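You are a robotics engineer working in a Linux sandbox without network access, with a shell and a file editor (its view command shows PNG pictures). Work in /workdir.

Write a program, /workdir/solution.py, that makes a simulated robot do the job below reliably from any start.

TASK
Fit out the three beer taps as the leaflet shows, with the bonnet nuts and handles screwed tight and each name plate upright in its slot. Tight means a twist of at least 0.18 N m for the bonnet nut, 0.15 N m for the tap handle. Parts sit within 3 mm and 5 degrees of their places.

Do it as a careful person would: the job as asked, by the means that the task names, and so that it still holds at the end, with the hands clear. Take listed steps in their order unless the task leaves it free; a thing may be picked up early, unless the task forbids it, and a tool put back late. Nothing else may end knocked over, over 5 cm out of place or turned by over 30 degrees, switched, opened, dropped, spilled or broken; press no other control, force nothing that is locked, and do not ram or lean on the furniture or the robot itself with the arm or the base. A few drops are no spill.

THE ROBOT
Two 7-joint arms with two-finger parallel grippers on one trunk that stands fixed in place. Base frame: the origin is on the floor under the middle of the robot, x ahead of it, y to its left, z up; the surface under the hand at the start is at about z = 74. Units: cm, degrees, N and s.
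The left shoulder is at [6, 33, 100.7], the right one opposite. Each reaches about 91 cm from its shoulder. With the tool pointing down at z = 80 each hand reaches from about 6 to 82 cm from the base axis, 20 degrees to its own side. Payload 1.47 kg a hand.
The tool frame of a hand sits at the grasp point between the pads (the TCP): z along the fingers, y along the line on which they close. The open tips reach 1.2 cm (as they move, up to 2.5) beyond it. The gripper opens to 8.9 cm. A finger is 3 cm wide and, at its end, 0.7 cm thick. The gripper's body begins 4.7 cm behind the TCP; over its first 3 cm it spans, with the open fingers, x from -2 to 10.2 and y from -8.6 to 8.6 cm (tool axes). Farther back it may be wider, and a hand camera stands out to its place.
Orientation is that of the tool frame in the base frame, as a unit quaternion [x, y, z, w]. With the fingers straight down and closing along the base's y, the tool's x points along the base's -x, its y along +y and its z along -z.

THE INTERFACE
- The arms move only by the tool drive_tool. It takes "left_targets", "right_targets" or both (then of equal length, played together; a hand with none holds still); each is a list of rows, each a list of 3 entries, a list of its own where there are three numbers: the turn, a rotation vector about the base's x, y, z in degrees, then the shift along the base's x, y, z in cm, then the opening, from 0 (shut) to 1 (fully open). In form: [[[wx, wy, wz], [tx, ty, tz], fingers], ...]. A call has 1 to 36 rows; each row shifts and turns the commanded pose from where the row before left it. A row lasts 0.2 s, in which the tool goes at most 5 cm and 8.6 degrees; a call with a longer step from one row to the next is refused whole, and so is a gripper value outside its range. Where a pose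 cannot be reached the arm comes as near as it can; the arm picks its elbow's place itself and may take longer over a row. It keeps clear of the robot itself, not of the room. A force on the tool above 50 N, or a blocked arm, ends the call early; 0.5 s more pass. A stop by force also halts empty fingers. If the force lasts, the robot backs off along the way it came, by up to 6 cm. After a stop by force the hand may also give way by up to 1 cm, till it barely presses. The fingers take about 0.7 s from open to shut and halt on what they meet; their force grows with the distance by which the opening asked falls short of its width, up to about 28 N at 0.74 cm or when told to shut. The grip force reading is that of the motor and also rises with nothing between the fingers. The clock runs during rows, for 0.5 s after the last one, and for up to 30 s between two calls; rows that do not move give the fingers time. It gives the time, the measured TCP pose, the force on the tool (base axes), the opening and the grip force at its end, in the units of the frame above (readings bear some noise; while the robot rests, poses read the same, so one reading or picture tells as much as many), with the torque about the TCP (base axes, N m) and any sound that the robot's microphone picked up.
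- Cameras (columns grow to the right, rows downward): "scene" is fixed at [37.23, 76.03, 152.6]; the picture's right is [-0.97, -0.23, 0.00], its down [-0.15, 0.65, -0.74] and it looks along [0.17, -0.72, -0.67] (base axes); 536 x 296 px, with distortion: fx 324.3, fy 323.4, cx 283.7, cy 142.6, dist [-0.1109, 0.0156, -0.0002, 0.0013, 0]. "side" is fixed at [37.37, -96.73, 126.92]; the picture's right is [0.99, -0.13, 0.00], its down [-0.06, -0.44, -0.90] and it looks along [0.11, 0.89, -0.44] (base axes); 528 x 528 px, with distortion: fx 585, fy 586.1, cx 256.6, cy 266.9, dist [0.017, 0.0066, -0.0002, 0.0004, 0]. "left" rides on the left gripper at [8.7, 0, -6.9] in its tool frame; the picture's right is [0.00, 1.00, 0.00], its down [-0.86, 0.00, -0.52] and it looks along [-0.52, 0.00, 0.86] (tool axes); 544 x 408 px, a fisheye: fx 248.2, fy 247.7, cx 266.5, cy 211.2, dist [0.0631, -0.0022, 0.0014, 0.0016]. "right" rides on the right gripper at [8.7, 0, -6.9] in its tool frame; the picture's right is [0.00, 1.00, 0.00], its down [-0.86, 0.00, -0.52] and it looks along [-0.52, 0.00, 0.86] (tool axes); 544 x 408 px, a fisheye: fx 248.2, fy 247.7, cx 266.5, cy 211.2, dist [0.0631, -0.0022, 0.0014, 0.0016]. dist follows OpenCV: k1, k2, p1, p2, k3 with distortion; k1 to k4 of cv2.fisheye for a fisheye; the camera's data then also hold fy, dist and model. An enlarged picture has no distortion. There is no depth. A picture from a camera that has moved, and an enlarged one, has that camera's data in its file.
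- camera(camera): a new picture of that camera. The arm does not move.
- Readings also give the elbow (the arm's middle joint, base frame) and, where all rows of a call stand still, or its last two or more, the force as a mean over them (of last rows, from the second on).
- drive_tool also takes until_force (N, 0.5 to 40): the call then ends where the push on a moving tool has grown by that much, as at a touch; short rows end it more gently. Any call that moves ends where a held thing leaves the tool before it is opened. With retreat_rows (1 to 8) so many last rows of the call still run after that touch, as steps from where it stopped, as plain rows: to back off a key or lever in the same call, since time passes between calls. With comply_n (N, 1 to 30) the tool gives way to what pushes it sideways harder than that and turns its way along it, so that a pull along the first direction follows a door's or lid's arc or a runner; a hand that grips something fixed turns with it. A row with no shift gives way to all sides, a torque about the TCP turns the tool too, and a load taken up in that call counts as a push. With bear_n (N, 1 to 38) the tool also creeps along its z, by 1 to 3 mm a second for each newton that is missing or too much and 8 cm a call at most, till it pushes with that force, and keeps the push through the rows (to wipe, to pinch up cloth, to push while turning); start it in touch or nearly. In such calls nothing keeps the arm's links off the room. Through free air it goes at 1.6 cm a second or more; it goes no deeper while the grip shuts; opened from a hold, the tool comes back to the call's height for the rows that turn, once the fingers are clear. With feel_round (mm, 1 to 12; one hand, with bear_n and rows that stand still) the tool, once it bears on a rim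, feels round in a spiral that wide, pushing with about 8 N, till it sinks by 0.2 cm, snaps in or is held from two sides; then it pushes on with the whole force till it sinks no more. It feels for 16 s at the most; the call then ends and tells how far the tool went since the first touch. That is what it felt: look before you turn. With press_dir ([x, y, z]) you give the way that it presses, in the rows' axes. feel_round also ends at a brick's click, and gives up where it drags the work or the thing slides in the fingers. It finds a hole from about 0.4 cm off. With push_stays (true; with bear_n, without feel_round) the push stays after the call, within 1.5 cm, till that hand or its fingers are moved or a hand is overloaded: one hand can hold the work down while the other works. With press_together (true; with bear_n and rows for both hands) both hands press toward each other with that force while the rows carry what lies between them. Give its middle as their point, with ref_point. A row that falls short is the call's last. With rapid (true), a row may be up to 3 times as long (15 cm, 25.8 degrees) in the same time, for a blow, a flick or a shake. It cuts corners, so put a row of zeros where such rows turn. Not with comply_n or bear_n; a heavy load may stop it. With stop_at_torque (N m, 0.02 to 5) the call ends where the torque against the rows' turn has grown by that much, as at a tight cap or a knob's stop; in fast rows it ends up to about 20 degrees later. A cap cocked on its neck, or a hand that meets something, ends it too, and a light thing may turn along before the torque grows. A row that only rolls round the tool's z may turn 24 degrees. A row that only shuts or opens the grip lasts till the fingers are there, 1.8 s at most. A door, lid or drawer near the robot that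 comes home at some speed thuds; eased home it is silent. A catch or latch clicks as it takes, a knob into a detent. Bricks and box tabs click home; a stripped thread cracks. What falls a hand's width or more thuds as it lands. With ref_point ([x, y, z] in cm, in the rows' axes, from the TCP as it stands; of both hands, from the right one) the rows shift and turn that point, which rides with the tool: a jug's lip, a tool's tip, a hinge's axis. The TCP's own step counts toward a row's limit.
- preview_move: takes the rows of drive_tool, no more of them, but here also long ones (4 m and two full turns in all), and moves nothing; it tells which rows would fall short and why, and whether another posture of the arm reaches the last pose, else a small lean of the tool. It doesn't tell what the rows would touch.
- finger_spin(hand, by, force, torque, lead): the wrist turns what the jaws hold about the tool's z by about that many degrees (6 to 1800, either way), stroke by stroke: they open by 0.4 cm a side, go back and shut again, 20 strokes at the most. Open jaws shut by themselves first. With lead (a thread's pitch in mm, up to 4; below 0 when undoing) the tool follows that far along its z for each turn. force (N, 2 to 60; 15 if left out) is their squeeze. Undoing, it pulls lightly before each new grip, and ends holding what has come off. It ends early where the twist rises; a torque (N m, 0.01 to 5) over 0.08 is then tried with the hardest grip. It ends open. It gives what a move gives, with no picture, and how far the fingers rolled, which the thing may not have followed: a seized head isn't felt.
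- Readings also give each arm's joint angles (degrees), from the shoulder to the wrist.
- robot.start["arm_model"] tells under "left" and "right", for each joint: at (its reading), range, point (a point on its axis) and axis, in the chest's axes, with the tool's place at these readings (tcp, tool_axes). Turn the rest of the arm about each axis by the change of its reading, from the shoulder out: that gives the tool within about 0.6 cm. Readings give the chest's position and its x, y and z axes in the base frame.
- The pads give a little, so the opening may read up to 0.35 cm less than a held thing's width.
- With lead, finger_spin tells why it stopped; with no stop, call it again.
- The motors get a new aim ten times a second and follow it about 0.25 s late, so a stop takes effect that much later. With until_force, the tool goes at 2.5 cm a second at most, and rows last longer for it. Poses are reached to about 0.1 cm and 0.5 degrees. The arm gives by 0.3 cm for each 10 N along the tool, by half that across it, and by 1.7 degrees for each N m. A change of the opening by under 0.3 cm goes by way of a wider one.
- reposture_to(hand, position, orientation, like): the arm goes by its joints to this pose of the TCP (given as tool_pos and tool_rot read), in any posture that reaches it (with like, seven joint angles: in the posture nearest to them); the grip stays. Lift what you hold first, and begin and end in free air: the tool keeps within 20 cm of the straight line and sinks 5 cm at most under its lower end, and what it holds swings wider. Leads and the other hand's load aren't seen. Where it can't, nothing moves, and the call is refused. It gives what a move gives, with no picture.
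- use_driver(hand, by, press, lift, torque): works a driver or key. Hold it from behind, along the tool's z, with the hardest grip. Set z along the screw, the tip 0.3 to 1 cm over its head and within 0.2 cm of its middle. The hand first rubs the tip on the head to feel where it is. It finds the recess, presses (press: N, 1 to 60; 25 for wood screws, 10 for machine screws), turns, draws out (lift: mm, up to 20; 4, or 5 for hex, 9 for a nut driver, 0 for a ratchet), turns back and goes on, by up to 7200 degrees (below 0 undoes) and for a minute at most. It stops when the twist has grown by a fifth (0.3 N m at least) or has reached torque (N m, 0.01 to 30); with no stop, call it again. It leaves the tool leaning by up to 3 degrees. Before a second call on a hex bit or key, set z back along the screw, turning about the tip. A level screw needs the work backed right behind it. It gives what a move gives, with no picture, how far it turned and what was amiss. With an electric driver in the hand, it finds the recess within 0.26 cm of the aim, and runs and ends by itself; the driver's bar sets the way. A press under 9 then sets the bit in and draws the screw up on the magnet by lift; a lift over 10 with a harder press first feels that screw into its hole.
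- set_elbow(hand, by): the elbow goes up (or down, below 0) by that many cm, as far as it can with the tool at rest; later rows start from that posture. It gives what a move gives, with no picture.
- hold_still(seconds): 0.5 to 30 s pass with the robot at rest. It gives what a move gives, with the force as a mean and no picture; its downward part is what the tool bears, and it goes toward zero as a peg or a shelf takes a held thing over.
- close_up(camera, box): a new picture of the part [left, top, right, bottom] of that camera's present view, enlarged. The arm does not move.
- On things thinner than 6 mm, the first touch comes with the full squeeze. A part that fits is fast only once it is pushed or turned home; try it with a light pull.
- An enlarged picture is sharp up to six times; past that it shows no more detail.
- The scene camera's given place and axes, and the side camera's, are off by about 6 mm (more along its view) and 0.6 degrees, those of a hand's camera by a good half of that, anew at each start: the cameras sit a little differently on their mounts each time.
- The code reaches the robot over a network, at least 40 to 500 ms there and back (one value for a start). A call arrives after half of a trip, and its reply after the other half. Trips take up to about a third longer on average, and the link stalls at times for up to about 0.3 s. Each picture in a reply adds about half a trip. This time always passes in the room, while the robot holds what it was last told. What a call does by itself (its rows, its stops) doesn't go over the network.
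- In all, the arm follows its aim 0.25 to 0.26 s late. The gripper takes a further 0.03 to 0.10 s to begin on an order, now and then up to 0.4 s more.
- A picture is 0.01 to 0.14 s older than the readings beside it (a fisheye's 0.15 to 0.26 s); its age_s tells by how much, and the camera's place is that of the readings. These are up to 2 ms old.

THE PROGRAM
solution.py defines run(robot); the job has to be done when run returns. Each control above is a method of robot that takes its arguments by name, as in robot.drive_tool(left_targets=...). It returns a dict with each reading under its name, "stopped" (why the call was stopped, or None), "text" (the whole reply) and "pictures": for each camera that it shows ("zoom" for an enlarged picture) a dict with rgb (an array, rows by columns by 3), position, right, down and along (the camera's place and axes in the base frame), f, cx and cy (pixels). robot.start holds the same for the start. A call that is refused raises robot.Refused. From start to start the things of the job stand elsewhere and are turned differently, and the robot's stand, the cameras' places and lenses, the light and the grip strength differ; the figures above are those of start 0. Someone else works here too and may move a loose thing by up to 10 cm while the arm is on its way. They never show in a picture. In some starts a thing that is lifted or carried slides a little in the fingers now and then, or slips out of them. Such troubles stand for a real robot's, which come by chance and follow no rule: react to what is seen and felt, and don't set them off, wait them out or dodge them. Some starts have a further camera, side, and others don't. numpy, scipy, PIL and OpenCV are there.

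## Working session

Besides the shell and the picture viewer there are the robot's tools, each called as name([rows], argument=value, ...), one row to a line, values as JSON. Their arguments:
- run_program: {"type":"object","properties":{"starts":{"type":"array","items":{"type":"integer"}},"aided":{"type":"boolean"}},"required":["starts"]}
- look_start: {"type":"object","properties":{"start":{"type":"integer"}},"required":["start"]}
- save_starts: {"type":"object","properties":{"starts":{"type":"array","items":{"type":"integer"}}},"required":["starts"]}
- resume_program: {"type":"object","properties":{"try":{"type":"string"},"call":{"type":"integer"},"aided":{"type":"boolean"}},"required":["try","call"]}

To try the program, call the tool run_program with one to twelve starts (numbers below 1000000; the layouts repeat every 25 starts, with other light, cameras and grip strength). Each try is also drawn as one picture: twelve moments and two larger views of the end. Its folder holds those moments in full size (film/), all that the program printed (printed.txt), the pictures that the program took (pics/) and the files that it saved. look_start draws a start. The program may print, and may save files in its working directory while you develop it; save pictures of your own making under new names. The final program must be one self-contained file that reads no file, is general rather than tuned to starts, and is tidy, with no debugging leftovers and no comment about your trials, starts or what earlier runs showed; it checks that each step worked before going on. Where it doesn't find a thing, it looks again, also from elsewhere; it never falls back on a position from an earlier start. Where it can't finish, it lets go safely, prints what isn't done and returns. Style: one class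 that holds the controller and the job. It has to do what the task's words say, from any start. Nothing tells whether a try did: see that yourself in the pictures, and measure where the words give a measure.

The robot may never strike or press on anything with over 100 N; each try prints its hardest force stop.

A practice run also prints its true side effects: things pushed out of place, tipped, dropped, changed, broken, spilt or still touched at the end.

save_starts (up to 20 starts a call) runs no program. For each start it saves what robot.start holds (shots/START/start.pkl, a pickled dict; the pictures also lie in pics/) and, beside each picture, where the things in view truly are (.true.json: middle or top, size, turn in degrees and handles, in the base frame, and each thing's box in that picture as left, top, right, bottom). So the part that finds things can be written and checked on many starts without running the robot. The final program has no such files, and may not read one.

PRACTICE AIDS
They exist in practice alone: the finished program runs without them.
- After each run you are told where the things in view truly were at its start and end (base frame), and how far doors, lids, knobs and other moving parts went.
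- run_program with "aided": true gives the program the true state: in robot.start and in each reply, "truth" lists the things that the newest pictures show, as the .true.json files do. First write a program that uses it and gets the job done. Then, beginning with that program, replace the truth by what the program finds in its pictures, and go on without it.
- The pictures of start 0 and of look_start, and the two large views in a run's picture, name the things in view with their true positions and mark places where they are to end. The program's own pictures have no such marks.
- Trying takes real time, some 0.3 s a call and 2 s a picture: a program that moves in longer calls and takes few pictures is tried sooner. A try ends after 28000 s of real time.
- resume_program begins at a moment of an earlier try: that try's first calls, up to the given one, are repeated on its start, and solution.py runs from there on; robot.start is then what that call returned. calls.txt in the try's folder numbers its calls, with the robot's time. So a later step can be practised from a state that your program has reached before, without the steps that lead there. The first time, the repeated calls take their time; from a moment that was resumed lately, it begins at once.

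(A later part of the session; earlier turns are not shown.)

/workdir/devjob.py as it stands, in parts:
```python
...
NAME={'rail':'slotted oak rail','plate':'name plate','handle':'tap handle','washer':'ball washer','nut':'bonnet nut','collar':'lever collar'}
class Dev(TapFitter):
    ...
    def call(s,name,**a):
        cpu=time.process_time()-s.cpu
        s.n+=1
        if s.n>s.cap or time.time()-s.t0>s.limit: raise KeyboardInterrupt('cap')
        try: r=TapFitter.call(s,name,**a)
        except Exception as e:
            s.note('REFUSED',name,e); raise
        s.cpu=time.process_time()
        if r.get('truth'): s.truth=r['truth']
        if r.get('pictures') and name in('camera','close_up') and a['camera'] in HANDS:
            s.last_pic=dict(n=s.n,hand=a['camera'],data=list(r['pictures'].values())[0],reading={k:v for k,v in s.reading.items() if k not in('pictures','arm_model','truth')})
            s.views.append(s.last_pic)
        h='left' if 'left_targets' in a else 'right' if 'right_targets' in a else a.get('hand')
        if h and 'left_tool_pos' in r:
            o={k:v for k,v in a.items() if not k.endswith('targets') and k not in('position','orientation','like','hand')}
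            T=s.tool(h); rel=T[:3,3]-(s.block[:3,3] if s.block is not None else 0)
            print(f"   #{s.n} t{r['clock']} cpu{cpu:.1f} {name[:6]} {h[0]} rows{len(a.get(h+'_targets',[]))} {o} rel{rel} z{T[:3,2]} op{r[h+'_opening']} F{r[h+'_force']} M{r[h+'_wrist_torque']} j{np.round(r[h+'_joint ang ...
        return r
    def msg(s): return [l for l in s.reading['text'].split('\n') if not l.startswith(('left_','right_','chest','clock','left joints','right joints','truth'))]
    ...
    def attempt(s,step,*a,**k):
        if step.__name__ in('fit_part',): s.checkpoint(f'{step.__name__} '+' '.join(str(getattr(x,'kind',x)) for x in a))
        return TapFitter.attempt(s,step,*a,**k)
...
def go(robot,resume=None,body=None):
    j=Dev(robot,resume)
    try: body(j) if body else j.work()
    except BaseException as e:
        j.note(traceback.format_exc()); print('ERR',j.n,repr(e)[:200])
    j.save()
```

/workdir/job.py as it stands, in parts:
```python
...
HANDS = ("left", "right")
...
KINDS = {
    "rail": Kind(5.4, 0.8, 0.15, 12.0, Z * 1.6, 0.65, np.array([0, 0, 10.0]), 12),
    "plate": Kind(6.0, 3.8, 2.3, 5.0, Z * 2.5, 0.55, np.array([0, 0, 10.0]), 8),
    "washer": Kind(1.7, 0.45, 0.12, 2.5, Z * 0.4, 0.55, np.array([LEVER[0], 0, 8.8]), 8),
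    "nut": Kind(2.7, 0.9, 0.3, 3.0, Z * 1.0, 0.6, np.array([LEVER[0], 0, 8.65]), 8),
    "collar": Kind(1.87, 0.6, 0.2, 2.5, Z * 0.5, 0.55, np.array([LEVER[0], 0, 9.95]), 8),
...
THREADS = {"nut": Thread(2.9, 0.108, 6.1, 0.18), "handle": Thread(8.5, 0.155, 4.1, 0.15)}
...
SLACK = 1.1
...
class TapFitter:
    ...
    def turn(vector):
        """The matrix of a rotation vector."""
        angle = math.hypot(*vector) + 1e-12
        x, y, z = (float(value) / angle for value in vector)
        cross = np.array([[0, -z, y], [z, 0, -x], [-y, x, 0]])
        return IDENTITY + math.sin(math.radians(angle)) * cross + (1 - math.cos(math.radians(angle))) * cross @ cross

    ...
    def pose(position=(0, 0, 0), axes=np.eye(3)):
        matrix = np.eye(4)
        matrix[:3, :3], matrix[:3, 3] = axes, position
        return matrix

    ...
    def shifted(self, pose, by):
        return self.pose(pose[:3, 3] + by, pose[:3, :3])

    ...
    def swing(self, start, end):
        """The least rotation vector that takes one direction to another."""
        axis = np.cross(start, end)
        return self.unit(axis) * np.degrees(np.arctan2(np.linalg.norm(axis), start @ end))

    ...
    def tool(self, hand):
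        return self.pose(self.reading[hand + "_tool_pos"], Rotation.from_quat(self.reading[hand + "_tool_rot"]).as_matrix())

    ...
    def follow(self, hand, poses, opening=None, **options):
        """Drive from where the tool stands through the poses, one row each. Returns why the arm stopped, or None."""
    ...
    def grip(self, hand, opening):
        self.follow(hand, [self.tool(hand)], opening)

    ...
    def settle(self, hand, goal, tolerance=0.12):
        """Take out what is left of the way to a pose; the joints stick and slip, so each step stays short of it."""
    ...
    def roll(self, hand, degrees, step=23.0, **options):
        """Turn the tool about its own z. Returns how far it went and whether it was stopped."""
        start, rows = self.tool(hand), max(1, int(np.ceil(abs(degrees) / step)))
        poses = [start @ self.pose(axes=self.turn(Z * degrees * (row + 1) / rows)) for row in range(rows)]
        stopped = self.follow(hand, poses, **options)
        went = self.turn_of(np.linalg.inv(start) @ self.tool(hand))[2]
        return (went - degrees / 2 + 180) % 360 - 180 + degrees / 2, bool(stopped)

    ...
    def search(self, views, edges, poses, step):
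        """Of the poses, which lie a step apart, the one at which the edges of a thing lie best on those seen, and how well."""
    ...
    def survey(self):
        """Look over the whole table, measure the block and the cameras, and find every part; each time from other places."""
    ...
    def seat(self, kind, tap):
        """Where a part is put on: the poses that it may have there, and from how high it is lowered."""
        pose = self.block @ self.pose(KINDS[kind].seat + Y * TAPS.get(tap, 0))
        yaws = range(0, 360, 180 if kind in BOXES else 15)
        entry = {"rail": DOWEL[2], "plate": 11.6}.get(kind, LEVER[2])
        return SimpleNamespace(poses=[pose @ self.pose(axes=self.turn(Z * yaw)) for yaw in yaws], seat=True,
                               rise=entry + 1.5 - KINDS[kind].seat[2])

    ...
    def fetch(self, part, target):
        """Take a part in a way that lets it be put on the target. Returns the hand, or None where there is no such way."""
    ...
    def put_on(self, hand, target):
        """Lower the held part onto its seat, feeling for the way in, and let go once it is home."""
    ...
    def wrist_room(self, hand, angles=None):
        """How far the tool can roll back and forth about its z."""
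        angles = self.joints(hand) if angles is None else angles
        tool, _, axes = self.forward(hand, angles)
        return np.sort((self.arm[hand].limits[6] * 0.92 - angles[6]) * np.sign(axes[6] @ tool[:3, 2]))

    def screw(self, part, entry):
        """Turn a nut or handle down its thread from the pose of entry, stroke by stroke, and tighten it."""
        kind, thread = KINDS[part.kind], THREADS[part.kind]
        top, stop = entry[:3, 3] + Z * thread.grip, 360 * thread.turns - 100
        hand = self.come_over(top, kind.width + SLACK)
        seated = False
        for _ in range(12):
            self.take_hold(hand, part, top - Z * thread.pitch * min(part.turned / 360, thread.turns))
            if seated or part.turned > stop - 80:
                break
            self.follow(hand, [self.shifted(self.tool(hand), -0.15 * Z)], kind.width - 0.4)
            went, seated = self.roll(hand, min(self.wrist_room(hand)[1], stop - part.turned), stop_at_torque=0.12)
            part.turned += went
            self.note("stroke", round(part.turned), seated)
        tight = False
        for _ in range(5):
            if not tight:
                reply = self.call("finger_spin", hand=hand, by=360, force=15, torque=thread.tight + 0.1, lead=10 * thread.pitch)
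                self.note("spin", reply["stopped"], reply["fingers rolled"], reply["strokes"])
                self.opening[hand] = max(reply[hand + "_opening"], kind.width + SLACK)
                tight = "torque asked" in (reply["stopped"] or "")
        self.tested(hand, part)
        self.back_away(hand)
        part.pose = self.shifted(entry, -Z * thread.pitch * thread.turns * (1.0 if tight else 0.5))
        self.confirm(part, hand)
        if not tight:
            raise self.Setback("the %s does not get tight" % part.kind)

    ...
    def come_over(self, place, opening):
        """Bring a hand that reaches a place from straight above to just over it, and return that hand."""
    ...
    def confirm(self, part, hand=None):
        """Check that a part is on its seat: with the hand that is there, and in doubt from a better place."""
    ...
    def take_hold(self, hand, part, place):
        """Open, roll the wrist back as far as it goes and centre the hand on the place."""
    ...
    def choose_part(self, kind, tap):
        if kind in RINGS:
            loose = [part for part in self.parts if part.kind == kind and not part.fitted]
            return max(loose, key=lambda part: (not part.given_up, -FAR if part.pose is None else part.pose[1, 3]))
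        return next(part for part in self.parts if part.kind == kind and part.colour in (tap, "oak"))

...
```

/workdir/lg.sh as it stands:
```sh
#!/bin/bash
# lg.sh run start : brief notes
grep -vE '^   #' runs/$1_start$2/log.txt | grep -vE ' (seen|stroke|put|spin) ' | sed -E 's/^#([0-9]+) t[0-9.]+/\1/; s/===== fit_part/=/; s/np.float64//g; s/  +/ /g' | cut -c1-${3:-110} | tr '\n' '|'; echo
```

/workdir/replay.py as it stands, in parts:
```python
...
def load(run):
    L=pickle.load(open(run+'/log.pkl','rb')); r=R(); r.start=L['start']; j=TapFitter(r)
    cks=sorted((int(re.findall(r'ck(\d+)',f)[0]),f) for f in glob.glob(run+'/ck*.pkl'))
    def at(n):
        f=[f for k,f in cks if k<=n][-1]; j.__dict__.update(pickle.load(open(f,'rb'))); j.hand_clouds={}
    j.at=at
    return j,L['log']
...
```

```bash
cd /workdir && cat > tight2.py <<'E'
import re,glob,sys,numpy as np
for f in sorted(glob.glob(f'runs/{sys.argv[1]}_*/log.txt')):
    out=[];cur=None;prev=None
    for l in open(f):
        m=re.search(r'===== fit_part (nut)',l)
        if m: cur=[]; out.append(cur)
        elif '=====' in l: cur=None
        m=re.search(r'drive_ (\w) .*rel\[(.*?)\].* op([\d.]+) F\[(.*?)\] M\[(.*?)\]',l)
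        if m and cur is not None:
            v=[*map(float,m[2].split()),float(m[3]),*map(float,m[4].split(',')),*map(float,m[5].split(','))]
            if 'stop_at_torque' in l: cur.append(prev+v); hand=m[1]
            prev=v
    for c in out:
        c=np.array(c); 
        print(f[14:-8],'op0 %.2f op1 %.2f'%(c[:,3].mean(),c[:,13].mean()),'xy',np.round([c[:,10].mean(),(c[:,11].mean()+5)%10-5],2),'z',c[[0,-1],12],'Fxy0 %.1f Fxy1 %.1f Fz0 %.1f Fz1 %.1f Mz %.3f'%(np.hypot(c[:,4],c[:,5]).mean(),np.hypot(c[:,14],c[:,15]).mean(),c[:,6].mean(),c[:,16].mean(),c[:,19].mean()))
E
python3 tight2.py 028; python3 - <<'E'
import pickle,glob,numpy as np
for f in sorted(glob.glob('/workdir/runs/028_*/log.pkl')):
    L=pickle.load(open(f,'rb'))['log']
    print(f[-16:-8],[ (e['reading'][e['hand']+'_gripper_force'],e['reading'][e['hand']+'_opening']) for e in L if e.get('kind')=='nut' and e.get('held')][:3])
E
```

```text
50 op0 2.68 op1 2.64 xy [-7.85 -0.06] z [11.47 10.84] Fxy0 1.3 Fxy1 3.4 Fz0 3.0 Fz1 1.0 Mz 0.004
50 op0 2.67 op1 2.64 xy [-7.87 -0.07] z [11.51 10.83] Fxy0 2.6 Fxy1 4.0 Fz0 2.9 Fz1 1.1 Mz 0.024
50 op0 2.68 op1 2.64 xy [-7.82 -0.07] z [11.39 10.72] Fxy0 2.3 Fxy1 2.8 Fz0 2.5 Fz1 0.6 Mz 0.014
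52 op0 2.70 op1 2.69 xy [-7.91 -0.01] z [11.38 10.85] Fxy0 1.9 Fxy1 2.6 Fz0 2.6 Fz1 1.0 Mz -0.006
52 op0 2.69 op1 2.65 xy [-7.89  0.  ] z [11.44 10.79] Fxy0 2.2 Fxy1 2.0 Fz0 2.9 Fz1 0.6 Mz -0.001
52 op0 2.65 op1 2.65 xy [-7.89 -0.04] z [11.53 10.78] Fxy0 1.5 Fxy1 1.4 Fz0 2.6 Fz1 1.0 Mz 0.007
54 op0 2.67 op1 2.63 xy [-7.83 -0.03] z [11.56 10.76] Fxy0 2.5 Fxy1 2.4 Fz0 1.5 Fz1 -0.0 Mz 0.021
54 op0 2.65 op1 2.64 xy [-7.86 -0.09] z [11.41 10.89] Fxy0 2.5 Fxy1 3.2 Fz0 2.7 Fz1 1.3 Mz 0.013
54 op0 2.67 op1 2.64 xy [-7.86 -0.1 ] z [11.44 10.72] Fxy0 2.7 Fxy1 3.2 Fz0 2.4 Fz1 0.9 Mz 0.007
56 op0 2.69 op1 2.68 xy [-7.89  0.01] z [11.34 10.78] Fxy0 1.9 Fxy1 2.7 Fz0 2.5 Fz1 1.0 Mz -0.001
56 op0 2.69 op1 2.68 xy [-7.87  0.02] z [11.5  10.76] Fxy0 2.3 Fxy1 2.4 Fz0 2.8 Fz1 -0.0 Mz 0.001
56 op0 2.69 op1 2.66 xy [-7.88  0.02] z [11.42 10.78] Fxy0 2.2 Fxy1 2.3 Fz0 2.6 Fz1 1.0 Mz 0.013
58 op0 2.70 op1 2.69 xy [-7.9  -0.04] z [11.59 10.82] Fxy0 1.3 Fxy1 2.0 Fz0 2.7 Fz1 0.2 Mz 0.001
58 op0 2.70 op1 2.69 xy [-7.9  -0.04] z [11.43 10.76] Fxy0 1.4 Fxy1 1.2 Fz0 2.5 Fz1 0.3 Mz 0.014
58 op0 2.67 op1 2.67 xy [-7.88 -0.03] z [11.39 10.72] Fxy0 1.4 Fxy1 1.8 Fz0 2.3 Fz1 1.0 Mz -0.006
59 op0 2.67 op1 2.66 xy [-7.85  0.01] z [11.4  10.83] Fxy0 1.4 Fxy1 2.2 Fz0 2.6 Fz1 0.3 Mz 0.003
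59 op0 2.65 op1 2.64 xy [-7.84  0.02] z [11.4  10.89] Fxy0 2.0 Fxy1 1.3 Fz0 2.9 Fz1 1.0 Mz 0.021
59 op0 2.71 op1 2.68 xy [-7.84  0.02] z [11.4  10.74] Fxy0 1.0 Fxy1 2.2 Fz0 2.4 Fz1 0.7 Mz -0.004
61 op0 2.72 op1 2.66 xy [-7.9  -0.14] z [11.53 10.79] Fxy0 1.7 Fxy1 3.3 Fz0 2.1 Fz1 0.4 Mz -0.007
61 op0 2.64 op1 2.64 xy [-7.89 -0.02] z [11.52 10.77] Fxy0 1.9 Fxy1 1.6 Fz0 2.3 Fz1 0.7 Mz 0.003
61 op0 2.67 op1 2.65 xy [-7.89 -0.06] z [11.42 10.85] Fxy0 2.6 Fxy1 2.1 Fz0 3.0 Fz1 0.9 Mz 0.021
65 op0 2.71 op1 2.65 xy [-7.85  0.01] z [11.4  10.63] Fxy0 1.3 Fxy1 1.8 Fz0 1.9 Fz1 0.7 Mz 0.019
65 op0 2.66 op1 2.64 xy [-7.91  0.02] z [11.41 10.67] Fxy0 1.2 Fxy1 1.8 Fz0 2.3 Fz1 0.2 Mz 0.003
65 op0 2.67 op1 2.64 xy [-7.89  0.02] z [11.49 10.83] Fxy0 2.6 Fxy1 2.3 Fz0 2.3 Fz1 0.5 Mz -0.011
67 op0 2.67 op1 2.65 xy [-7.87 -0.01] z [11.41 10.73] Fxy0 2.3 Fxy1 3.1 Fz0 2.6 Fz1 0.3 Mz 0.020
67 op0 2.66 op1 2.64 xy [-7.88  0.01] z [11.5  10.88] Fxy0 2.5 Fxy1 1.5 Fz0 3.4 Fz1 0.6 Mz 0.013
67 op0 2.68 op1 2.64 xy [-7.86  0.  ] z [11.43 10.8 ] Fxy0 1.1 Fxy1 1.4 Fz0 2.5 Fz1 -0.0 Mz 0.007
70 op0 2.69 op1 2.67 xy [-7.84 -0.01] z [11.53 10.81] Fxy0 2.1 Fxy1 2.7 Fz0 2.4 Fz1 0.7 Mz 0.000
70 op0 2.70 op1 2.68 xy [-7.87 -0.01] z [11.4  10.76] Fxy0 1.7 Fxy1 3.0 Fz0 2.3 Fz1 0.5 Mz 0.006
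70 op0 2.68 op1 2.67 xy [-7.87 -0.01] z [11.48 10.88] Fxy0 1.8 Fxy1 2.0 Fz0 2.9 Fz1 0.7 Mz 0.004
71 op0 2.67 op1 2.66 xy [-7.86 -0.06] z [11.44 10.83] Fxy0 2.1 Fxy1 1.5 Fz0 3.0 Fz1 0.9 Mz -0.023
71 op0 2.68 op1 2.66 xy [-7.87 -0.02] z [11.48 10.81] Fxy0 2.2 Fxy1 2.7 Fz0 2.4 Fz1 0.7 Mz 0.004
71 op0 2.70 op1 2.68 xy [-7.86 -0.05] z [11.49 10.79] Fxy0 1.8 Fxy1 2.5 Fz0 2.9 Fz1 0.8 Mz 0.034
73 op0 2.70 op1 2.68 xy [-7.85  0.01] z [11.44 10.83] Fxy0 1.3 Fxy1 2.0 Fz0 2.6 Fz1 0.0 Mz 0.019
73 op0 2.67 op1 2.64 xy [-7.87  0.02] z [11.46 10.77] Fxy0 1.5 Fxy1 2.2 Fz0 2.7 Fz1 0.2 Mz 0.004
73 op0 2.70 op1 2.70 xy [-7.88 -0.05] z [11.46 10.73] Fxy0 1.3 Fxy1 3.0 Fz0 2.8 Fz1 0.5 Mz 0.020
_start50 [(21.2, 2.67), (20.6, 2.73), (20.9, 2.68)]
_start52 [(27.4, 2.73), (27.7, 2.73), (27.8, 2.66)]
_start54 [(21.9, 2.69), (21.8, 2.69), (22.0, 2.68)]
_start56 [(24.2, 2.71), (23.7, 2.66), (23.6, 2.64)]
_start58 [(24.5, 2.69), (24.9, 2.74), (25.1, 2.71)]
_start59 [(26.6, 2.73), (26.8, 2.72), (26.9, 2.73)]
_start61 [(28.0, 2.73), (27.9, 2.72), (28.1, 2.68)]
_start65 [(28.0, 2.74), (27.6, 2.72), (28.3, 2.71)]
_start67 [(27.8, 2.75), (28.8, 2.73), (28.0, 2.73)]
_start70 [(27.7, 2.71), (28.1, 2.71), (27.9, 2.62)]
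_start71 [(28.2, 2.62), (28.5, 2.75), (28.3, 2.64)]
_start73 [(27.7, 2.74), (28.0, 2.7), (28.1, 2.69)]
```

```bash
cd /workdir && ls runs | tail -32 | tr '\n' ' '; ./lg.sh 028 50 60 | cut -c1-400; grep -E '^#(1[5-9][0-9]) ' runs/028_start50/log.txt | cut -c1-80 | head -20; python3 -c "
import json,glob
f=glob.glob('shots/0/pics/*scene*.true.json')[0]
d=json.load(open(f)); d=d if isinstance(d,list) else d.get('things',d)
print([t for t in d if 'nut' in t['name']][0])"
```

```text
026_start10 026_start12 026_start13 026_start16 026_start22 026_start24 026_start3 026_start7 027_start25 027_start27 027_start29 027_start31 027_start33 027_start34 027_start36 027_start40 027_start42 027_start45 027_start46 027_start48 028_start50 028_start52 028_start54 028_start56 028_start58 028_start59 028_start61 028_start65 028_start67 028_start70 028_start71 028_start73 40 = rail None|55 free washer [-10.9 -12.3 0.39]|68 touch True [ 0.02 0.02 -0.22] [-4.33 -2.5 0. ] [-0.86 -1.|77 = plate green|92 = plate blue|105 = plate red|120 = washer red|135 = washer green|151 = washer blue|165 = nut red|221 = nut green|276 SETBACK the nut does not get tight|283 = nut blue|349 SETBACK the nut does not get tight|359 SETBACK the nut does not get tight|366 = collar red|380 = co
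#151 t314.4 seen washer  1.00 moved [-0.03 -0.02  0.08] [-0.09 -0.69  0.  ] true
#151 t314.4 ===== fit_part washer blue
#153 t317.5 seen washer  0.98 moved [0.07 0.1  0.01] [ 0.   -0.01 -0.  ] true No
#160 t327.9 seen washer held 0.93 moved [ 0.18  0.05 -0.06] [ 0.06 -1.89  0.  ] 
#162 t339.9 put washer [-0.06 -0.13 -0.07]
#165 t342.2 seen washer  1.00 moved [-0.01 -0.06  0.15] [ 0.15 -0.51  0.  ] true
#165 t342.2 ===== fit_part nut red
#169 t356.5 seen nut  0.85 moved [ 0.26 -0.17  0.01] [ 0.01  0.   -0.01] true No
#177 t368.1 seen nut held 0.99 moved [-0.02  0.05  0.15] [ 0.54  0.11 -0.  ] tru
#178 t373.0 put nut [ 0.05 -0.05  0.07]
#181 t375.4 seen nut  0.97 moved [ 0.03 -0.02  0.06] [0.67 0.23 0.  ] true None
#186 t385.0 stroke 320 False
#190 t394.4 stroke 624 False
#194 t402.9 stroke 927 False
#199 t412.6 stroke 1230 False
{'name': 'bonnet nut', 'centre': [36.6, 3.0, 75.0], 'size': [2.7, 2.7, 2.0], 'yaw': 18.0, 'tilt': 0, 'foot_top_z': [74.0, 76.0], 'box': [332, 170, 340, 180]}
```

```bash
cd /workdir && cat > solution.py <<'E'
import sys; sys.path.insert(0,'/workdir')
from devjob import *
def body(j):
    part=j.choose_part('nut','red'); target=j.seat('nut','red')
    hand=j.fetch(part,target); j.put_on(hand,target); j.confirm(part,hand)
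    entry=target.poses[0]; th=THREADS['nut']; top=entry[:3,3]+Z*th.grip
    hand=j.come_over(top,3.8)
    def state():
        j.call('camera',camera=hand)
        ts=[t for t in j.truth if t.get('name')=='bonnet nut' and t['centre'][2]>80]
        return (ts[0]['yaw'],ts[0]['centre'][2],ts[0]['tilt']) if ts else (0,0,0)
    last=state(); print('start',last)
    def stroke(sq,way):
        nonlocal last
        z=last[1]-83.65
        j.opening[hand]=3.8; j.grip(hand,3.8)
        j.roll(hand,j.wrist_room(hand)[0 if way>0 else 1])
        axes=j.tool(hand)[:3,:3]; j.settle(hand,j.pose(top+Z*z,j.turn(j.swing(axes[:,2],-Z))@axes),0.17)
        j.follow(hand,[j.shifted(j.tool(hand),-0.15*Z)],max(0,2.7-sq))
        f0=j.reading[hand+'_gripper_force']
        went,st=j.roll(hand,j.wrist_room(hand)[1 if way>0 else 0],stop_at_torque=0.12)
        r=j.reading; info=(f0,r[hand+'_gripper_force'],r[hand+'_opening'],r[hand+'_force'],r[hand+'_wrist_torque'][2])
        j.grip(hand,3.8); now=state()
        print('sq',sq,'went',round(went),st,'nut',round((-(now[0]-last[0])*way)%360),now[1:],info); last=now
    for sq in (0.4,0.55,2.7,0.4,0.55,2.7): stroke(sq,1)
    for sq in (2.7,2.7,2.7,2.7): stroke(sq,-1)
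    for sq in (0.7,0.7): stroke(sq,1)
    j.take_hold(hand,part,top+Z*(last[1]-83.65))
    for force in (15,25,60,25,25):
        r=j.call('finger_spin',hand=hand,by=270,force=force,torque=0.28,lead=1.08); now=state()
        print('spin',force,r['stopped'],r['fingers rolled'],r['strokes'],'nut',round((-(now[0]-last[0]))%360),now[1:]); last=now
        if r['stopped']: break
def run(robot): go(robot,resume='/workdir/runs/028_start50/ck165.pkl',body=body)
E
```

```text
(no output)
```

resume_program(try="028_start50", call=165, aided=true)

```text
start 50: the program ran to its end; ended at 607 s after 108 calls; force stops 0; side effects: none; picture: runs/029_start50/film.png
truly, at the start (base frame, cm): slotted oak rail middle [43.5, 1.9, 74.8], turned -89.0 degrees; ball washer middle [53.8, -11.1, 74.4], turned -88.0 degrees; lever collar middle [52.8, 6.4, 74.5], turned -14.0 degrees; name plate middle [67.0, -36.0, 77.6], turned -90.0 degrees; ball washer middle [50.5, 1.0, 74.4], turned -127.0 degrees; lever collar middle [65.6, 23.2, 74.5], turned -19.0 degrees; name plate middle [57.0, -26.0, 77.6], turned -90.0 degrees; ball washer middle [55.6, 20.5, 74.4], turned 121.0 degrees; lever collar middle [35.4, 13.1, 74.5], turned -86.0 degrees; name plate middle [62.0, -31.0, 77.6], turned -90.0 degrees; bonnet nut middle [36.6, 3.0, 75.0], turned 18.0 degrees; tap handle middle [65.6, 37.0, 79.6], turned 131.0 degrees; bonnet nut middle [48.7, -20.5, 75.0], turned 22.0 degrees; tap handle middle [67.8, 31.1, 79.6], turned -98.0 degrees; bonnet nut middle [62.5, -48.8, 75.0], turned 9.0 degrees; tap handle middle [49.9, 29.8, 78.7], turned 33.0 degrees
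truly, at the end (base frame, cm): slotted oak rail middle [64.6, 1.1, 84.8], turned -90.0 degrees; ball washer middle [56.8, -9.0, 83.2], turned -76.0 degrees; lever collar middle [52.8, 6.4, 74.5], turned -14.0 degrees; name plate middle [64.7, 11.0, 87.0], turned 90.0 degrees; ball washer middle [56.7, 1.0, 83.2], turned -125.0 degrees; lever collar middle [65.6, 23.2, 74.5], turned -19.0 degrees; name plate middle [64.7, 1.1, 87.0], turned -90.0 degrees; ball washer middle [61.4, 22.9, 74.4], turned 147.0 degrees; lever collar middle [35.4, 13.1, 74.5], turned -86.0 degrees; name plate middle [64.6, -8.9, 87.0], turned -91.0 degrees; bonnet nut middle [56.8, 11.0, 83.0], turned 18.0 degrees; tap handle middle [65.6, 37.0, 79.6], turned 131.0 degrees; bonnet nut middle [48.7, -20.5, 75.0], turned 22.0 degrees; tap handle middle [67.8, 31.1, 79.6], turned -98.0 degrees; bonnet nut middle [62.5, -48.8, 75.0], turned 9.0 degrees; tap handle middle [49.9, 29.8, 78.7], turned 33.0 degrees
start (17.0, 83.7, 0)
sq 0.4 went 321 False nut 315 (83.6, 0) (12.3, 11.9, 2.72, [0.6, 0.0, 0.4], 0.0)
sq 0.55 went 304 False nut 291 (83.5, 0) (16.3, 11.8, 2.65, [0.4, 0.7, -0.3], -0.01)
sq 2.7 went 302 False nut 300 (83.4, 0) (21.2, 21.1, 2.65, [-0.2, 0.1, 1.9], 0.05)
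sq 0.4 went 302 False nut 298 (83.3, 0) (11.1, 9.7, 2.65, [2.5, -1.5, 1.4], 0.01)
sq 0.55 went 302 False nut 301 (83.2, 0) (12.4, 12.5, 2.61, [5.0, -0.2, 0.3], 0.01)
sq 2.7 went 302 False nut 301 (83.1, 0) (20.5, 20.7, 2.65, [3.8, 0.2, 0.4], 0.04)
sq 2.7 went -321 False nut 321 (83.2, 0) (21.3, 20.6, 2.7, [-2.4, 0.4, 3.7], -0.04)
sq 2.7 went -303 False nut 303 (83.3, 0) (20.3, 20.5, 2.69, [0.5, 0.4, 4.8], -0.03)
sq 2.7 went -303 False nut 305 (83.4, 0) (21.2, 21.5, 2.69, [-0.3, 2.7, 3.7], -0.02)
sq 2.7 went -303 False nut 306 (83.5, 0) (20.8, 20.9, 2.64, [-1.2, -1.2, 4.2], -0.06)
sq 0.7 went 321 False nut 322 (83.4, 0) (20.2, 20.1, 2.72, [-4.0, -0.1, 3.4], 0.02)
sq 0.7 went 304 False nut 308 (83.3, 0) (20.8, 20.1, 2.66, [2.1, -4.2, -0.7], 0.06)
spin 15 None 270.0 2 nut 270 (83.2, 0)
spin 25 None 270.0 3 nut 269 (83.1, 0)
spin 60 None 270.0 3 nut 269 (83.0, 0)
spin 25 None 270.0 3 nut 150 (83.0, 0)
spin 25 None 270.0 4 nut 0 (83.0, 0)
```

```bash
cd /workdir && tail -4 runs/029_start50/calls.txt; cat dropjob.py | sed -n 1,60p
```

```text
270 577.4 s finger_spin
271 577.5 s camera
272 606.8 s finger_spin
273 606.9 s camera
from devjob import *
import devjob
class Dropper(Dev):
    cap=1700; limit=6000
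    def plan_drops(s,counts):
        s.rng=np.random.default_rng(int(abs(s.robot.start['left_tool_pos'][0]*100))+1); s.todrop=dict(counts); s.dropped=[]
    def travel(s,hand,goal,rows):
        part=s.load[hand]
        if part is not None and rows and len(rows)>=5 and s.todrop.get(part.kind,0)>0 and not any(part is p for p in s.dropped) and goal[2,3]>86:
            s.todrop[part.kind]-=1; s.dropped.append(part)
            k=max(0,int(len(rows)*s.rng.uniform(.3,1.0))-2); first=max(0,k-20)
            if first: s.follow(hand,rows[:first])
            seq=[s.tool(hand)]+rows[first:k+4]+[rows[min(k+3,len(rows)-1)]]*2
            T=[[s.turn_of(b[:3,:3]@a[:3,:3].T).tolist(),(b-a)[:3,3].tolist(),0.0 if i<k-first else float((part.width+1.5)/8.88)] for i,(a,b) in enumerate(zip(seq,seq[1:]))]
            s.call('drive_tool',**{hand+'_targets':T}); s.grip(hand,0); s.note('DROP',part.kind,s.tool(hand)[:3,3]-s.block[:3,3])
            raise s.Setback('dropped')
        Dev.travel(s,hand,goal,rows)
    def tested(s,hand,part):
        if getattr(s,'ntested',{}).get(part.kind): return
        s.ntested={**getattr(s,'ntested',{}),part.kind:1}
        def yaw():
            s.call('camera',camera='scene'); s.call('camera',camera=hand); c=s.tool(hand)[:2,3]
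            return [(t['yaw'],t['centre'][2]) for t in s.truth if t['name']==NAME[part.kind] and np.linalg.norm(t['centre'][:2]-c)<1.5]
        a=yaw(); r=s.call('finger_spin',hand=hand,by=60,force=15,torque=THREADS[part.kind].tight+.02)
        s.opening[hand]=max(r[hand+'_opening'],KINDS[part.kind].width+SLACK)
        s.note('TESTED',part.kind,a,yaw(),r['stopped'],r['fingers rolled'])
def go(robot,counts,resume=None):
    j=Dropper(robot,resume); j.plan_drops(counts)
    try: j.work()
    except BaseException as e:
        j.note(traceback.format_exc()); print('ERR',j.n,repr(e)[:200])
    j.save()
```

```bash
cd /workdir && cat > solution.py <<'E'
import sys; sys.path.insert(0,'/workdir')
from devjob import *
def body(j):
    hand=min(HANDS,key=lambda h:j.tool(h)[2,3]); part=j.choose_part('nut','red'); j.opening[hand]=3.8
    top=j.seat('nut','red').poses[0][:3,3]+Z*(2.9-0.66)
    def yaw():
        j.call('camera',camera=hand)
        return [(t['yaw'],t['centre'][2]) for t in j.truth if t.get('name')=='bonnet nut' and t['centre'][2]>80]
    def ramp(step,n):
        out=[]
        for i in range(n):
            j.roll(hand,step); r=j.call('hold_still',seconds=0.5); out.append(r[hand+'_wrist_torque'][2])
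        return out
    j.grip(hand,3.8); j.roll(hand,np.mean(j.wrist_room(hand)))
    axes=j.tool(hand)[:3,:3]; j.settle(hand,j.pose(top,j.turn(j.swing(axes[:,2],-Z))@axes),0.17)
    print('yaw',yaw(),'free',j.call('hold_still',seconds=1)[hand+'_wrist_torque'])
    j.grip(hand,0); print('tighten',ramp(3,14),j.reading[hand+'_gripper_force']); j.grip(hand,3.8); print(yaw())
    j.grip(hand,0); print('loosen',ramp(-1.5,14)); j.grip(hand,3.8); print(yaw())
    j.grip(hand,0); print('loosen',ramp(-20,4)); j.grip(hand,3.8); print(yaw())
    for torque in (0.2,0.22,0.24,0.26,0.28):
        r=j.call('finger_spin',hand=hand,by=150,force=15,torque=torque,lead=1.08); print('spin',torque,r['stopped'],r['fingers rolled'],r['strokes'],yaw())
    j.opening[hand]=3.8; j.grip(hand,3.8); j.roll(hand,np.mean(j.wrist_room(hand)))
    j.grip(hand,0); print('loosen',ramp(-1.5,10)); j.grip(hand,3.8); print(yaw())
def run(robot): go(robot,resume='/workdir/runs/028_start50/ck165.pkl',body=body)
E
```

```text
(no output)
```

resume_program(try="029_start50", call=273, aided=true)

```text
start 50: the program ran to its end; ended at 785 s after 113 calls; force stops 0; side effects: none; picture: runs/030_start50/film.png
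truly, at the start (base frame, cm): slotted oak rail middle [43.5, 1.9, 74.8], turned -89.0 degrees; ball washer middle [53.8, -11.1, 74.4], turned -88.0 degrees; lever collar middle [52.8, 6.4, 74.5], turned -14.0 degrees; name plate middle [67.0, -36.0, 77.6], turned -90.0 degrees; ball washer middle [50.5, 1.0, 74.4], turned -127.0 degrees; lever collar middle [65.6, 23.2, 74.5], turned -19.0 degrees; name plate middle [57.0, -26.0, 77.6], turned -90.0 degrees; ball washer middle [55.6, 20.5, 74.4], turned 121.0 degrees; lever collar middle [35.4, 13.1, 74.5], turned -86.0 degrees; name plate middle [62.0, -31.0, 77.6], turned -90.0 degrees; bonnet nut middle [36.6, 3.0, 75.0], turned 18.0 degrees; tap handle middle [65.6, 37.0, 79.6], turned 131.0 degrees; bonnet nut middle [48.7, -20.5, 75.0], turned 22.0 degrees; tap handle middle [67.8, 31.1, 79.6], turned -98.0 degrees; bonnet nut middle [62.5, -48.8, 75.0], turned 9.0 degrees; tap handle middle [49.9, 29.8, 78.7], turned 33.0 degrees
truly, at the end (base frame, cm): slotted oak rail middle [64.6, 1.1, 84.8], turned -90.0 degrees; ball washer middle [56.8, -9.0, 83.2], turned -76.0 degrees; lever collar middle [52.8, 6.4, 74.5], turned -14.0 degrees; name plate middle [64.7, 11.0, 87.0], turned 90.0 degrees; ball washer middle [56.7, 1.0, 83.2], turned -125.0 degrees; lever collar middle [65.6, 23.2, 74.5], turned -19.0 degrees; name plate middle [64.7, 1.1, 87.0], turned -90.0 degrees; ball washer middle [61.4, 22.9, 74.4], turned 147.0 degrees; lever collar middle [35.4, 13.1, 74.5], turned -86.0 degrees; name plate middle [64.6, -8.9, 87.0], turned -91.0 degrees; bonnet nut middle [56.8, 11.0, 83.0], turned 18.0 degrees; tap handle middle [65.6, 37.0, 79.6], turned 131.0 degrees; bonnet nut middle [48.7,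 -20.5, 75.0], turned 22.0 degrees; tap handle middle [67.8, 31.1, 79.6], turned -98.0 degrees; bonnet nut middle [62.5, -48.8, 75.0], turned 9.0 degrees; tap handle middle [49.9, 29.8, 78.7], turned 33.0 degrees
yaw [(17.0, 83.0)] free [0.0, -0.03, 0.0]
tighten [0.1, 0.11, 0.09, 0.09, 0.07, 0.04, 0.18, 0.23, 0.23, 0.2, 0.16, 0.16, 0.09, 0.11] 20.6
[(17.0, 83.0)]
loosen [-0.18, -0.16, -0.16, -0.17, -0.08, -0.09, -0.09, -0.07, -0.09, -0.05, -0.03, 0.02, -0.06, -0.08]
[(17.0, 83.0)]
loosen [-0.14, 0.01, 0.03, 0.01]
[(95.0, 83.0)]
spin 0.2 None 150.0 2 [(17.0, 83.0)]
spin 0.22 the twist at the wrist rose to the torque asked for 17.0 2 [(17.0, 83.0)]
spin 0.24 None 150.0 4 [(17.0, 83.0)]
spin 0.26 the twist at the wrist rose to the torque asked for 1.0 2 [(17.0, 83.0)]
spin 0.28 None 150.0 2 [(17.0, 83.0)]
loosen [-0.1, -0.08, -0.07, -0.06, -0.01, 0.0, -0.09, -0.14, -0.14, -0.24]
[(18.0, 83.0)]
```

```bash
cd /workdir && cat > solution.py <<'E'
import sys; sys.path.insert(0,'/workdir')
from devjob import *
def body(j):
    hand=min(HANDS,key=lambda h:j.tool(h)[2,3]); part=j.choose_part('nut','red'); j.opening[hand]=3.8
    top=j.seat('nut','red').poses[0][:3,3]+Z*(2.9-0.66)
    def yaw():
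        j.call('camera',camera=hand)
        return [(t['yaw'],t['centre'][2]) for t in j.truth if t.get('name')=='bonnet nut' and t['centre'][2]>80]
    def centre(k=0):
        j.grip(hand,3.8); j.roll(hand,np.mean(j.wrist_room(hand))+k)
        axes=j.tool(hand)[:3,:3]; j.settle(hand,j.pose(top,j.turn(j.swing(axes[:,2],-Z))@axes),0.17)
    def loosen(k):
        centre(k); j.grip(hand,0); j.roll(hand,-60); j.grip(hand,3.8); return yaw()
    k=0
    for step in (4,8,16):
        for torque in (0.24,0.28,0.34):
            k+=7; a=loosen(k%30); j.grip(hand,0); went,st=j.roll(hand,130,step=step,stop_at_torque=torque); M=j.reading[hand+'_wrist_torque'][2]; txt=j.msg(); j.grip(hand,3.8)
            print('roll',step,torque,a,round(went),st,M,yaw(),[t for t in txt if 'ound' in t or 'crack' in t])
    for torque in (0.24,0.22,0.24,0.22,0.24,0.22):
        k+=7; a=loosen(k%30)
        r=j.call('finger_spin',hand=hand,by=150,force=60,torque=torque,lead=1.08); print('spin',torque,a,r['stopped'],r['fingers rolled'],r['strokes'],yaw())
def run(robot): go(robot,resume='/workdir/runs/028_start50/ck165.pkl',body=body)
E
```

```text
(no output)
```

resume_program(try="029_start50", call=273, aided=true)

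```text
start 50: the program ran to its end; ended at 833 s after 140 calls; force stops 0; side effects: none; picture: runs/031_start50/film.png
truly, at the start (base frame, cm): slotted oak rail middle [43.5, 1.9, 74.8], turned -89.0 degrees; ball washer middle [53.8, -11.1, 74.4], turned -88.0 degrees; lever collar middle [52.8, 6.4, 74.5], turned -14.0 degrees; name plate middle [67.0, -36.0, 77.6], turned -90.0 degrees; ball washer middle [50.5, 1.0, 74.4], turned -127.0 degrees; lever collar middle [65.6, 23.2, 74.5], turned -19.0 degrees; name plate middle [57.0, -26.0, 77.6], turned -90.0 degrees; ball washer middle [55.6, 20.5, 74.4], turned 121.0 degrees; lever collar middle [35.4, 13.1, 74.5], turned -86.0 degrees; name plate middle [62.0, -31.0, 77.6], turned -90.0 degrees; bonnet nut middle [36.6, 3.0, 75.0], turned 18.0 degrees; tap handle middle [65.6, 37.0, 79.6], turned 131.0 degrees; bonnet nut middle [48.7, -20.5, 75.0], turned 22.0 degrees; tap handle middle [67.8, 31.1, 79.6], turned -98.0 degrees; bonnet nut middle [62.5, -48.8, 75.0], turned 9.0 degrees; tap handle middle [49.9, 29.8, 78.7], turned 33.0 degrees
truly, at the end (base frame, cm): slotted oak rail middle [64.6, 1.1, 84.8], turned -90.0 degrees; ball washer middle [56.8, -9.0, 83.2], turned -76.0 degrees; lever collar middle [52.8, 6.4, 74.5], turned -14.0 degrees; name plate middle [64.7, 11.0, 87.0], turned 90.0 degrees; ball washer middle [56.7, 1.0, 83.2], turned -125.0 degrees; lever collar middle [65.6, 23.2, 74.5], turned -19.0 degrees; name plate middle [64.7, 1.1, 87.0], turned -90.0 degrees; ball washer middle [61.4, 22.9, 74.4], turned 147.0 degrees; lever collar middle [35.4, 13.1, 74.5], turned -86.0 degrees; name plate middle [64.6, -8.9, 87.0], turned -91.0 degrees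; bonnet nut middle [56.8, 11.0, 83.0], turned 22.0 degrees; tap handle middle [65.6, 37.0, 79.6], turned 131.0 degrees; bonnet nut middle [48.7, -20.5, 75.0], turned 22.0 degrees; tap handle middle [67.8, 31.1, 79.6], turned -98.0 degrees; bonnet nut middle [62.5, -48.8, 75.0], turned 9.0 degrees; tap handle middle [49.9, 29.8, 78.7], turned 33.0 degrees
roll 4 0.24 [(59.0, 83.0)] 38 True -0.12 [(23.0, 83.0)] []
roll 4 0.28 [(62.0, 83.0)] 48 True -0.04 [(17.0, 83.0)] []
roll 4 0.34 [(55.0, 83.0)] 130 False 0.24 [(17.0, 83.0)] []
roll 8 0.24 [(72.0, 83.0)] 52 True -0.22 [(22.0, 83.0)] []
roll 8 0.28 [(69.0, 83.0)] 56 True 0.0 [(17.0, 83.0)] []
roll 8 0.34 [(63.0, 83.0)] 130 False 0.08 [(17.0, 83.0)] []
roll 16 0.24 [(52.0, 83.0)] 35 True -0.08 [(18.0, 83.0)] []
roll 16 0.28 [(78.0, 83.0)] 129 False 0.2 [(17.0, 83.0)] []
roll 16 0.34 [(67.0, 83.0)] 130 False 0.1 [(17.0, 83.0)] []
spin 0.24 [(61.0, 83.0)] the twist at the wrist rose to the torque asked for 31.0 2 [(18.0, 83.0)]
spin 0.22 [(61.0, 83.0)] the twist at the wrist rose to the torque asked for 31.0 2 [(21.0, 83.0)]
spin 0.24 [(81.0, 83.0)] None 150.0 2 [(17.0, 83.0)]
spin 0.22 [(69.0, 83.0)] the twist at the wrist rose to the torque asked for 48.0 2 [(20.0, 83.0)]
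spin 0.24 [(71.0, 83.0)] the twist at the wrist rose to the torque asked for 55.0 2 [(17.0, 83.0)]
spin 0.22 [(63.0, 83.0)] the twist at the wrist rose to the torque asked for 31.0 2 [(22.0, 83.0)]
```

```bash
cd /workdir && cat > solution.py <<'E'
import sys; sys.path.insert(0,'/workdir')
from devjob import *
class T(Dev):
    def tested(j,hand,part):
        name=NAME[part.kind]; op=KINDS[part.kind].width+SLACK; top=j.tool(hand)[:3,3].copy(); th=THREADS[part.kind]
        def yaw():
            j.call('camera',camera=hand)
            ts=[t['yaw'] for t in j.truth if t.get('name')==name and np.linalg.norm(t['centre'][:2]-top[:2])<1.5]
            return int(ts[0]) if ts else None
        def centre(k=0):
            j.grip(hand,op); j.roll(hand,np.mean(j.wrist_room(hand))+k)
            axes=j.tool(hand)[:3,:3]; j.settle(hand,j.pose(top,j.turn(j.swing(axes[:,2],-Z))@axes),0.17)
        def loosen(k):
            centre(k); j.grip(hand,0); j.roll(hand,-70); j.grip(hand,op); return yaw()
        def sound(): return [t for t in j.msg() if 'ound' in t or 'crack' in t]
        print(part.kind,'after spin',yaw())
        print('loosened',loosen(0)); j.grip(hand,0); out=[]
        for i in range(26):
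            j.roll(hand,3); m=j.reading[hand+'_wrist_torque'][2]; out.append(f'{yaw()}:{m}')
        print('grip',j.reading[hand+'_gripper_force'],' '.join(out))
        for k in (7,14,21):
            a=loosen(k); r=j.call('finger_spin',hand=hand,by=150,force=15,torque=th.tight+.1,lead=10*th.pitch); print('spin',a,bool(r['stopped']),r['fingers rolled'],yaw(),sound())
        for step in (8,20):
            j.grip(hand,0); went,st=j.roll(hand,60,step=step); s=sound(); j.grip(hand,op); print('slip',step,round(went),st,yaw(),s); centre()
        j.opening[hand]=op
def run(robot):
    j=T(robot)
    try:
        j.survey()
        for kind in ('washer','nut','collar','handle'):
            print(kind,j.attempt(j.fit_part,j.choose_part(kind,'red'),'red',tries=1))
    except BaseException as e: print(traceback.format_exc())
E
```

```text
(no output)
```

run_program(starts=[52,50], aided=true)

```text
start 52: the program ran to its end; ended at 685 s after 363 calls; force stops 0; side effects: none; picture: runs/032_start52/film.png
truly, at the start (base frame, cm): slotted oak rail middle [38.1, 12.7, 74.8], turned -86.0 degrees; ball washer middle [53.5, 16.7, 74.4], turned -32.0 degrees; lever collar middle [45.6, 23.8, 74.5], turned 59.0 degrees; name plate middle [62.0, -26.0, 77.6], turned -90.0 degrees; ball washer middle [45.9, 45.6, 74.4], turned 69.0 degrees; lever collar middle [31.4, 9.1, 74.5], turned -89.0 degrees; name plate middle [52.0, -16.0, 77.6], turned -90.0 degrees; ball washer middle [49.5, 33.9, 74.4], turned -179.0 degrees; lever collar middle [59.6, 53.2, 74.5], turned -30.0 degrees; name plate middle [57.0, -21.0, 77.6], turned -90.0 degrees; bonnet nut middle [61.8, -37.4, 75.0], turned -154.0 degrees; tap handle middle [41.4, 36.4, 78.7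], turned -78.0 degrees; bonnet nut middle [40.9, -20.9, 75.0], turned -94.0 degrees; tap handle middle [43.5, 50.5, 78.7], turned -1.0 degrees; bonnet nut middle [77.3, -14.5, 75.0], turned 175.0 degrees; tap handle middle [30.6, 35.6, 78.7], turned -108.0 degrees
truly, at the end (base frame, cm): slotted oak rail middle [38.1, 12.7, 74.8], turned -86.0 degrees; ball washer middle [53.5, 16.7, 74.4], turned -32.0 degrees; lever collar middle [45.6, 23.8, 74.5], turned 59.0 degrees; name plate middle [62.0, -26.0, 77.6], turned -90.0 degrees; ball washer middle [51.9, 21.1, 83.2], turned 67.0 degrees; lever collar middle [31.4, 9.1, 74.5], turned -89.0 degrees; name plate middle [52.0, -16.0, 77.6], turned -90.0 degrees; ball washer middle [49.5, 33.9, 74.4], turned -179.0 degrees; lever collar middle [51.8, 21.0, 84.5], turned -32.0 degrees; name plate middle [57.0, -21.0, 77.6], turned -90.0 degrees; bonnet nut middle [61.8, -37.4, 75.0], turned -154.0 degrees; tap handle middle [51.8, 21.0, 89.8], turned -106.0 degrees; bonnet nut middle [40.9, -20.9, 75.0], turned -94.0 degrees; tap handle middle [43.5, 50.5, 78.7], turned -1.0 degrees; bonnet nut middle [51.8, 21.0, 83.0], turned 151.0 degrees; tap handle middle [30.6, 35.6, 78.7], turned -108.0 degrees
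washer None
nut after spin 153
loosened -142
grip 28.1 -144:0.01 -147:-0.02 -150:0.0 -153:0.02 -156:0.02 -159:0.01 -162:0.06 -165:0.05 -168:0.01 -171:0.01 -174:0.02 -177:0.02 -180:0.02 177:0.05 174:0.11 171:0.13 168:0.18 165:0.24 162:0.26 160:0.22 157:0.31 156:0.27 154:0.41 153:0.37 152:0.26 152:0.24
spin -150 True 41.0 160 []
spin -129 True 64.0 154 []
spin -135 True 63.0 153 []
slip 8 60 False 152 []
slip 20 59 False 152 []
nut None
collar None
handle after spin -101
loosened -31
grip 27.6 -34:0.03 -37:-0.01 -40:-0.02 -43:0.04 -46:0.02 -49:0.02 -52:0.0 -55:0.03 -58:0.01 -61:0.01 -64:-0.02 -67:0.05 -70:0.04 -73:0.02 -76:0.03 -79:0.01 -82:0.03 -85:0.04 -87:0.04 -91:0.1 -94:0.12 -96:0.18 -99:0.24 -102:0.26 -103:0.13 -103:0.25
spin -33 True 64.0 -101 []
spin -31 True 64.0 -101 []
spin -31 True 64.0 -101 []
slip 8 60 False -106 []
slip 20 60 False -106 []
handle None

start 50: the program ran to its end; ended at 589 s after 367 calls; force stops 0; side effects: none; picture: runs/032_start50/film.png
truly, at the start (base frame, cm): slotted oak rail middle [43.5, 1.9, 74.8], turned -89.0 degrees; ball washer middle [53.8, -11.1, 74.4], turned -88.0 degrees; lever collar middle [52.8, 6.4, 74.5], turned -14.0 degrees; name plate middle [67.0, -36.0, 77.6], turned -90.0 degrees; ball washer middle [50.5, 1.0, 74.4], turned -127.0 degrees; lever collar middle [65.6, 23.2, 74.5], turned -19.0 degrees; name plate middle [57.0, -26.0, 77.6], turned -90.0 degrees; ball washer middle [55.6, 20.5, 74.4], turned 121.0 degrees; lever collar middle [35.4, 13.1, 74.5], turned -86.0 degrees; name plate middle [62.0, -31.0, 77.6], turned -90.0 degrees; bonnet nut middle [36.6, 3.0, 75.0], turned 18.0 degrees; tap handle middle [65.6, 37.0, 79.6], turned 131.0 degrees; bonnet nut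 middle [48.7, -20.5, 75.0], turned 22.0 degrees; tap handle middle [67.8, 31.1, 79.6], turned -98.0 degrees; bonnet nut middle [62.5, -48.8, 75.0], turned 9.0 degrees; tap handle middle [49.9, 29.8, 78.7], turned 33.0 degrees
truly, at the end (base frame, cm): slotted oak rail middle [43.5, 1.9, 74.8], turned -89.0 degrees; ball washer middle [53.8, -11.1, 74.4], turned -88.0 degrees; lever collar middle [52.8, 6.4, 74.5], turned -14.0 degrees; name plate middle [67.0, -36.0, 77.6], turned -90.0 degrees; ball washer middle [50.5, 1.0, 74.4], turned -127.0 degrees; lever collar middle [59.2, 20.6, 74.5], turned -19.0 degrees; name plate middle [57.0, -26.0, 77.6], turned -90.0 degrees; ball washer middle [56.7, 11.1, 83.2], turned 120.0 degrees; lever collar middle [35.4, 13.1, 74.5], turned -86.0 degrees; name plate middle [62.0, -31.0, 77.6], turned -90.0 degrees; bonnet nut middle [56.8, 11.0, 83.0], turned -6.0 degrees; tap handle middle [56.8, 11.0, 89.8], turned 131.0 degrees; bonnet nut middle [48.7, -20.5, 75.0], turned 22.0 degrees; tap handle middle [67.8, 31.1, 79.6], turned -98.0 degrees; bonnet nut middle [62.5, -48.8, 75.0], turned 9.0 degrees; tap handle middle [49.9, 29.8, 78.7], turned 33.0 degrees
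washer None
nut after spin -3
loosened -3
grip 20.4 -3:0.19 -3:0.21 -3:0.2 -3:0.15 -3:0.13 -3:0.06 -3:0.05 -3:0.02 -3:0.15 -3:0.23 -3:0.28 -4:0.21 -4:0.15 -4:0.14 -4:0.01 -4:0.02 -4:0.03 -4:0.03 -4:0.08 -4:0.23 -4:0.26 -4:0.19 -4:0.18 -4:0.15 -4:0.12 -4:0.11
spin -4 False 150.0 -5 []
spin -5 False 150.0 -5 []
spin -5 False 150.0 -5 []
slip 8 60 False -5 []
slip 20 60 False -6 []
nut None
collar the collar was not between the fingers
handle after spin 133
loosened -159
grip 20.8 -162:0.0 -165:0.03 -168:0.03 -171:0.02 -174:-0.01 -177:0.03 180:0.02 177:-0.01 174:0.03 171:0.05 168:0.0 165:0.0 162:-0.02 159:-0.02 156:0.04 153:0.07 150:0.09 147:0.12 144:0.17 141:0.15 138:0.18 136:0.17 133:0.21 131:0.24 131:0.19 131:0.15
spin -159 False 150.0 131 []
spin -164 False 150.0 131 []
spin -159 False 150.0 131 []
slip 8 60 False 131 []
slip 20 60 False 131 []
handle None
```

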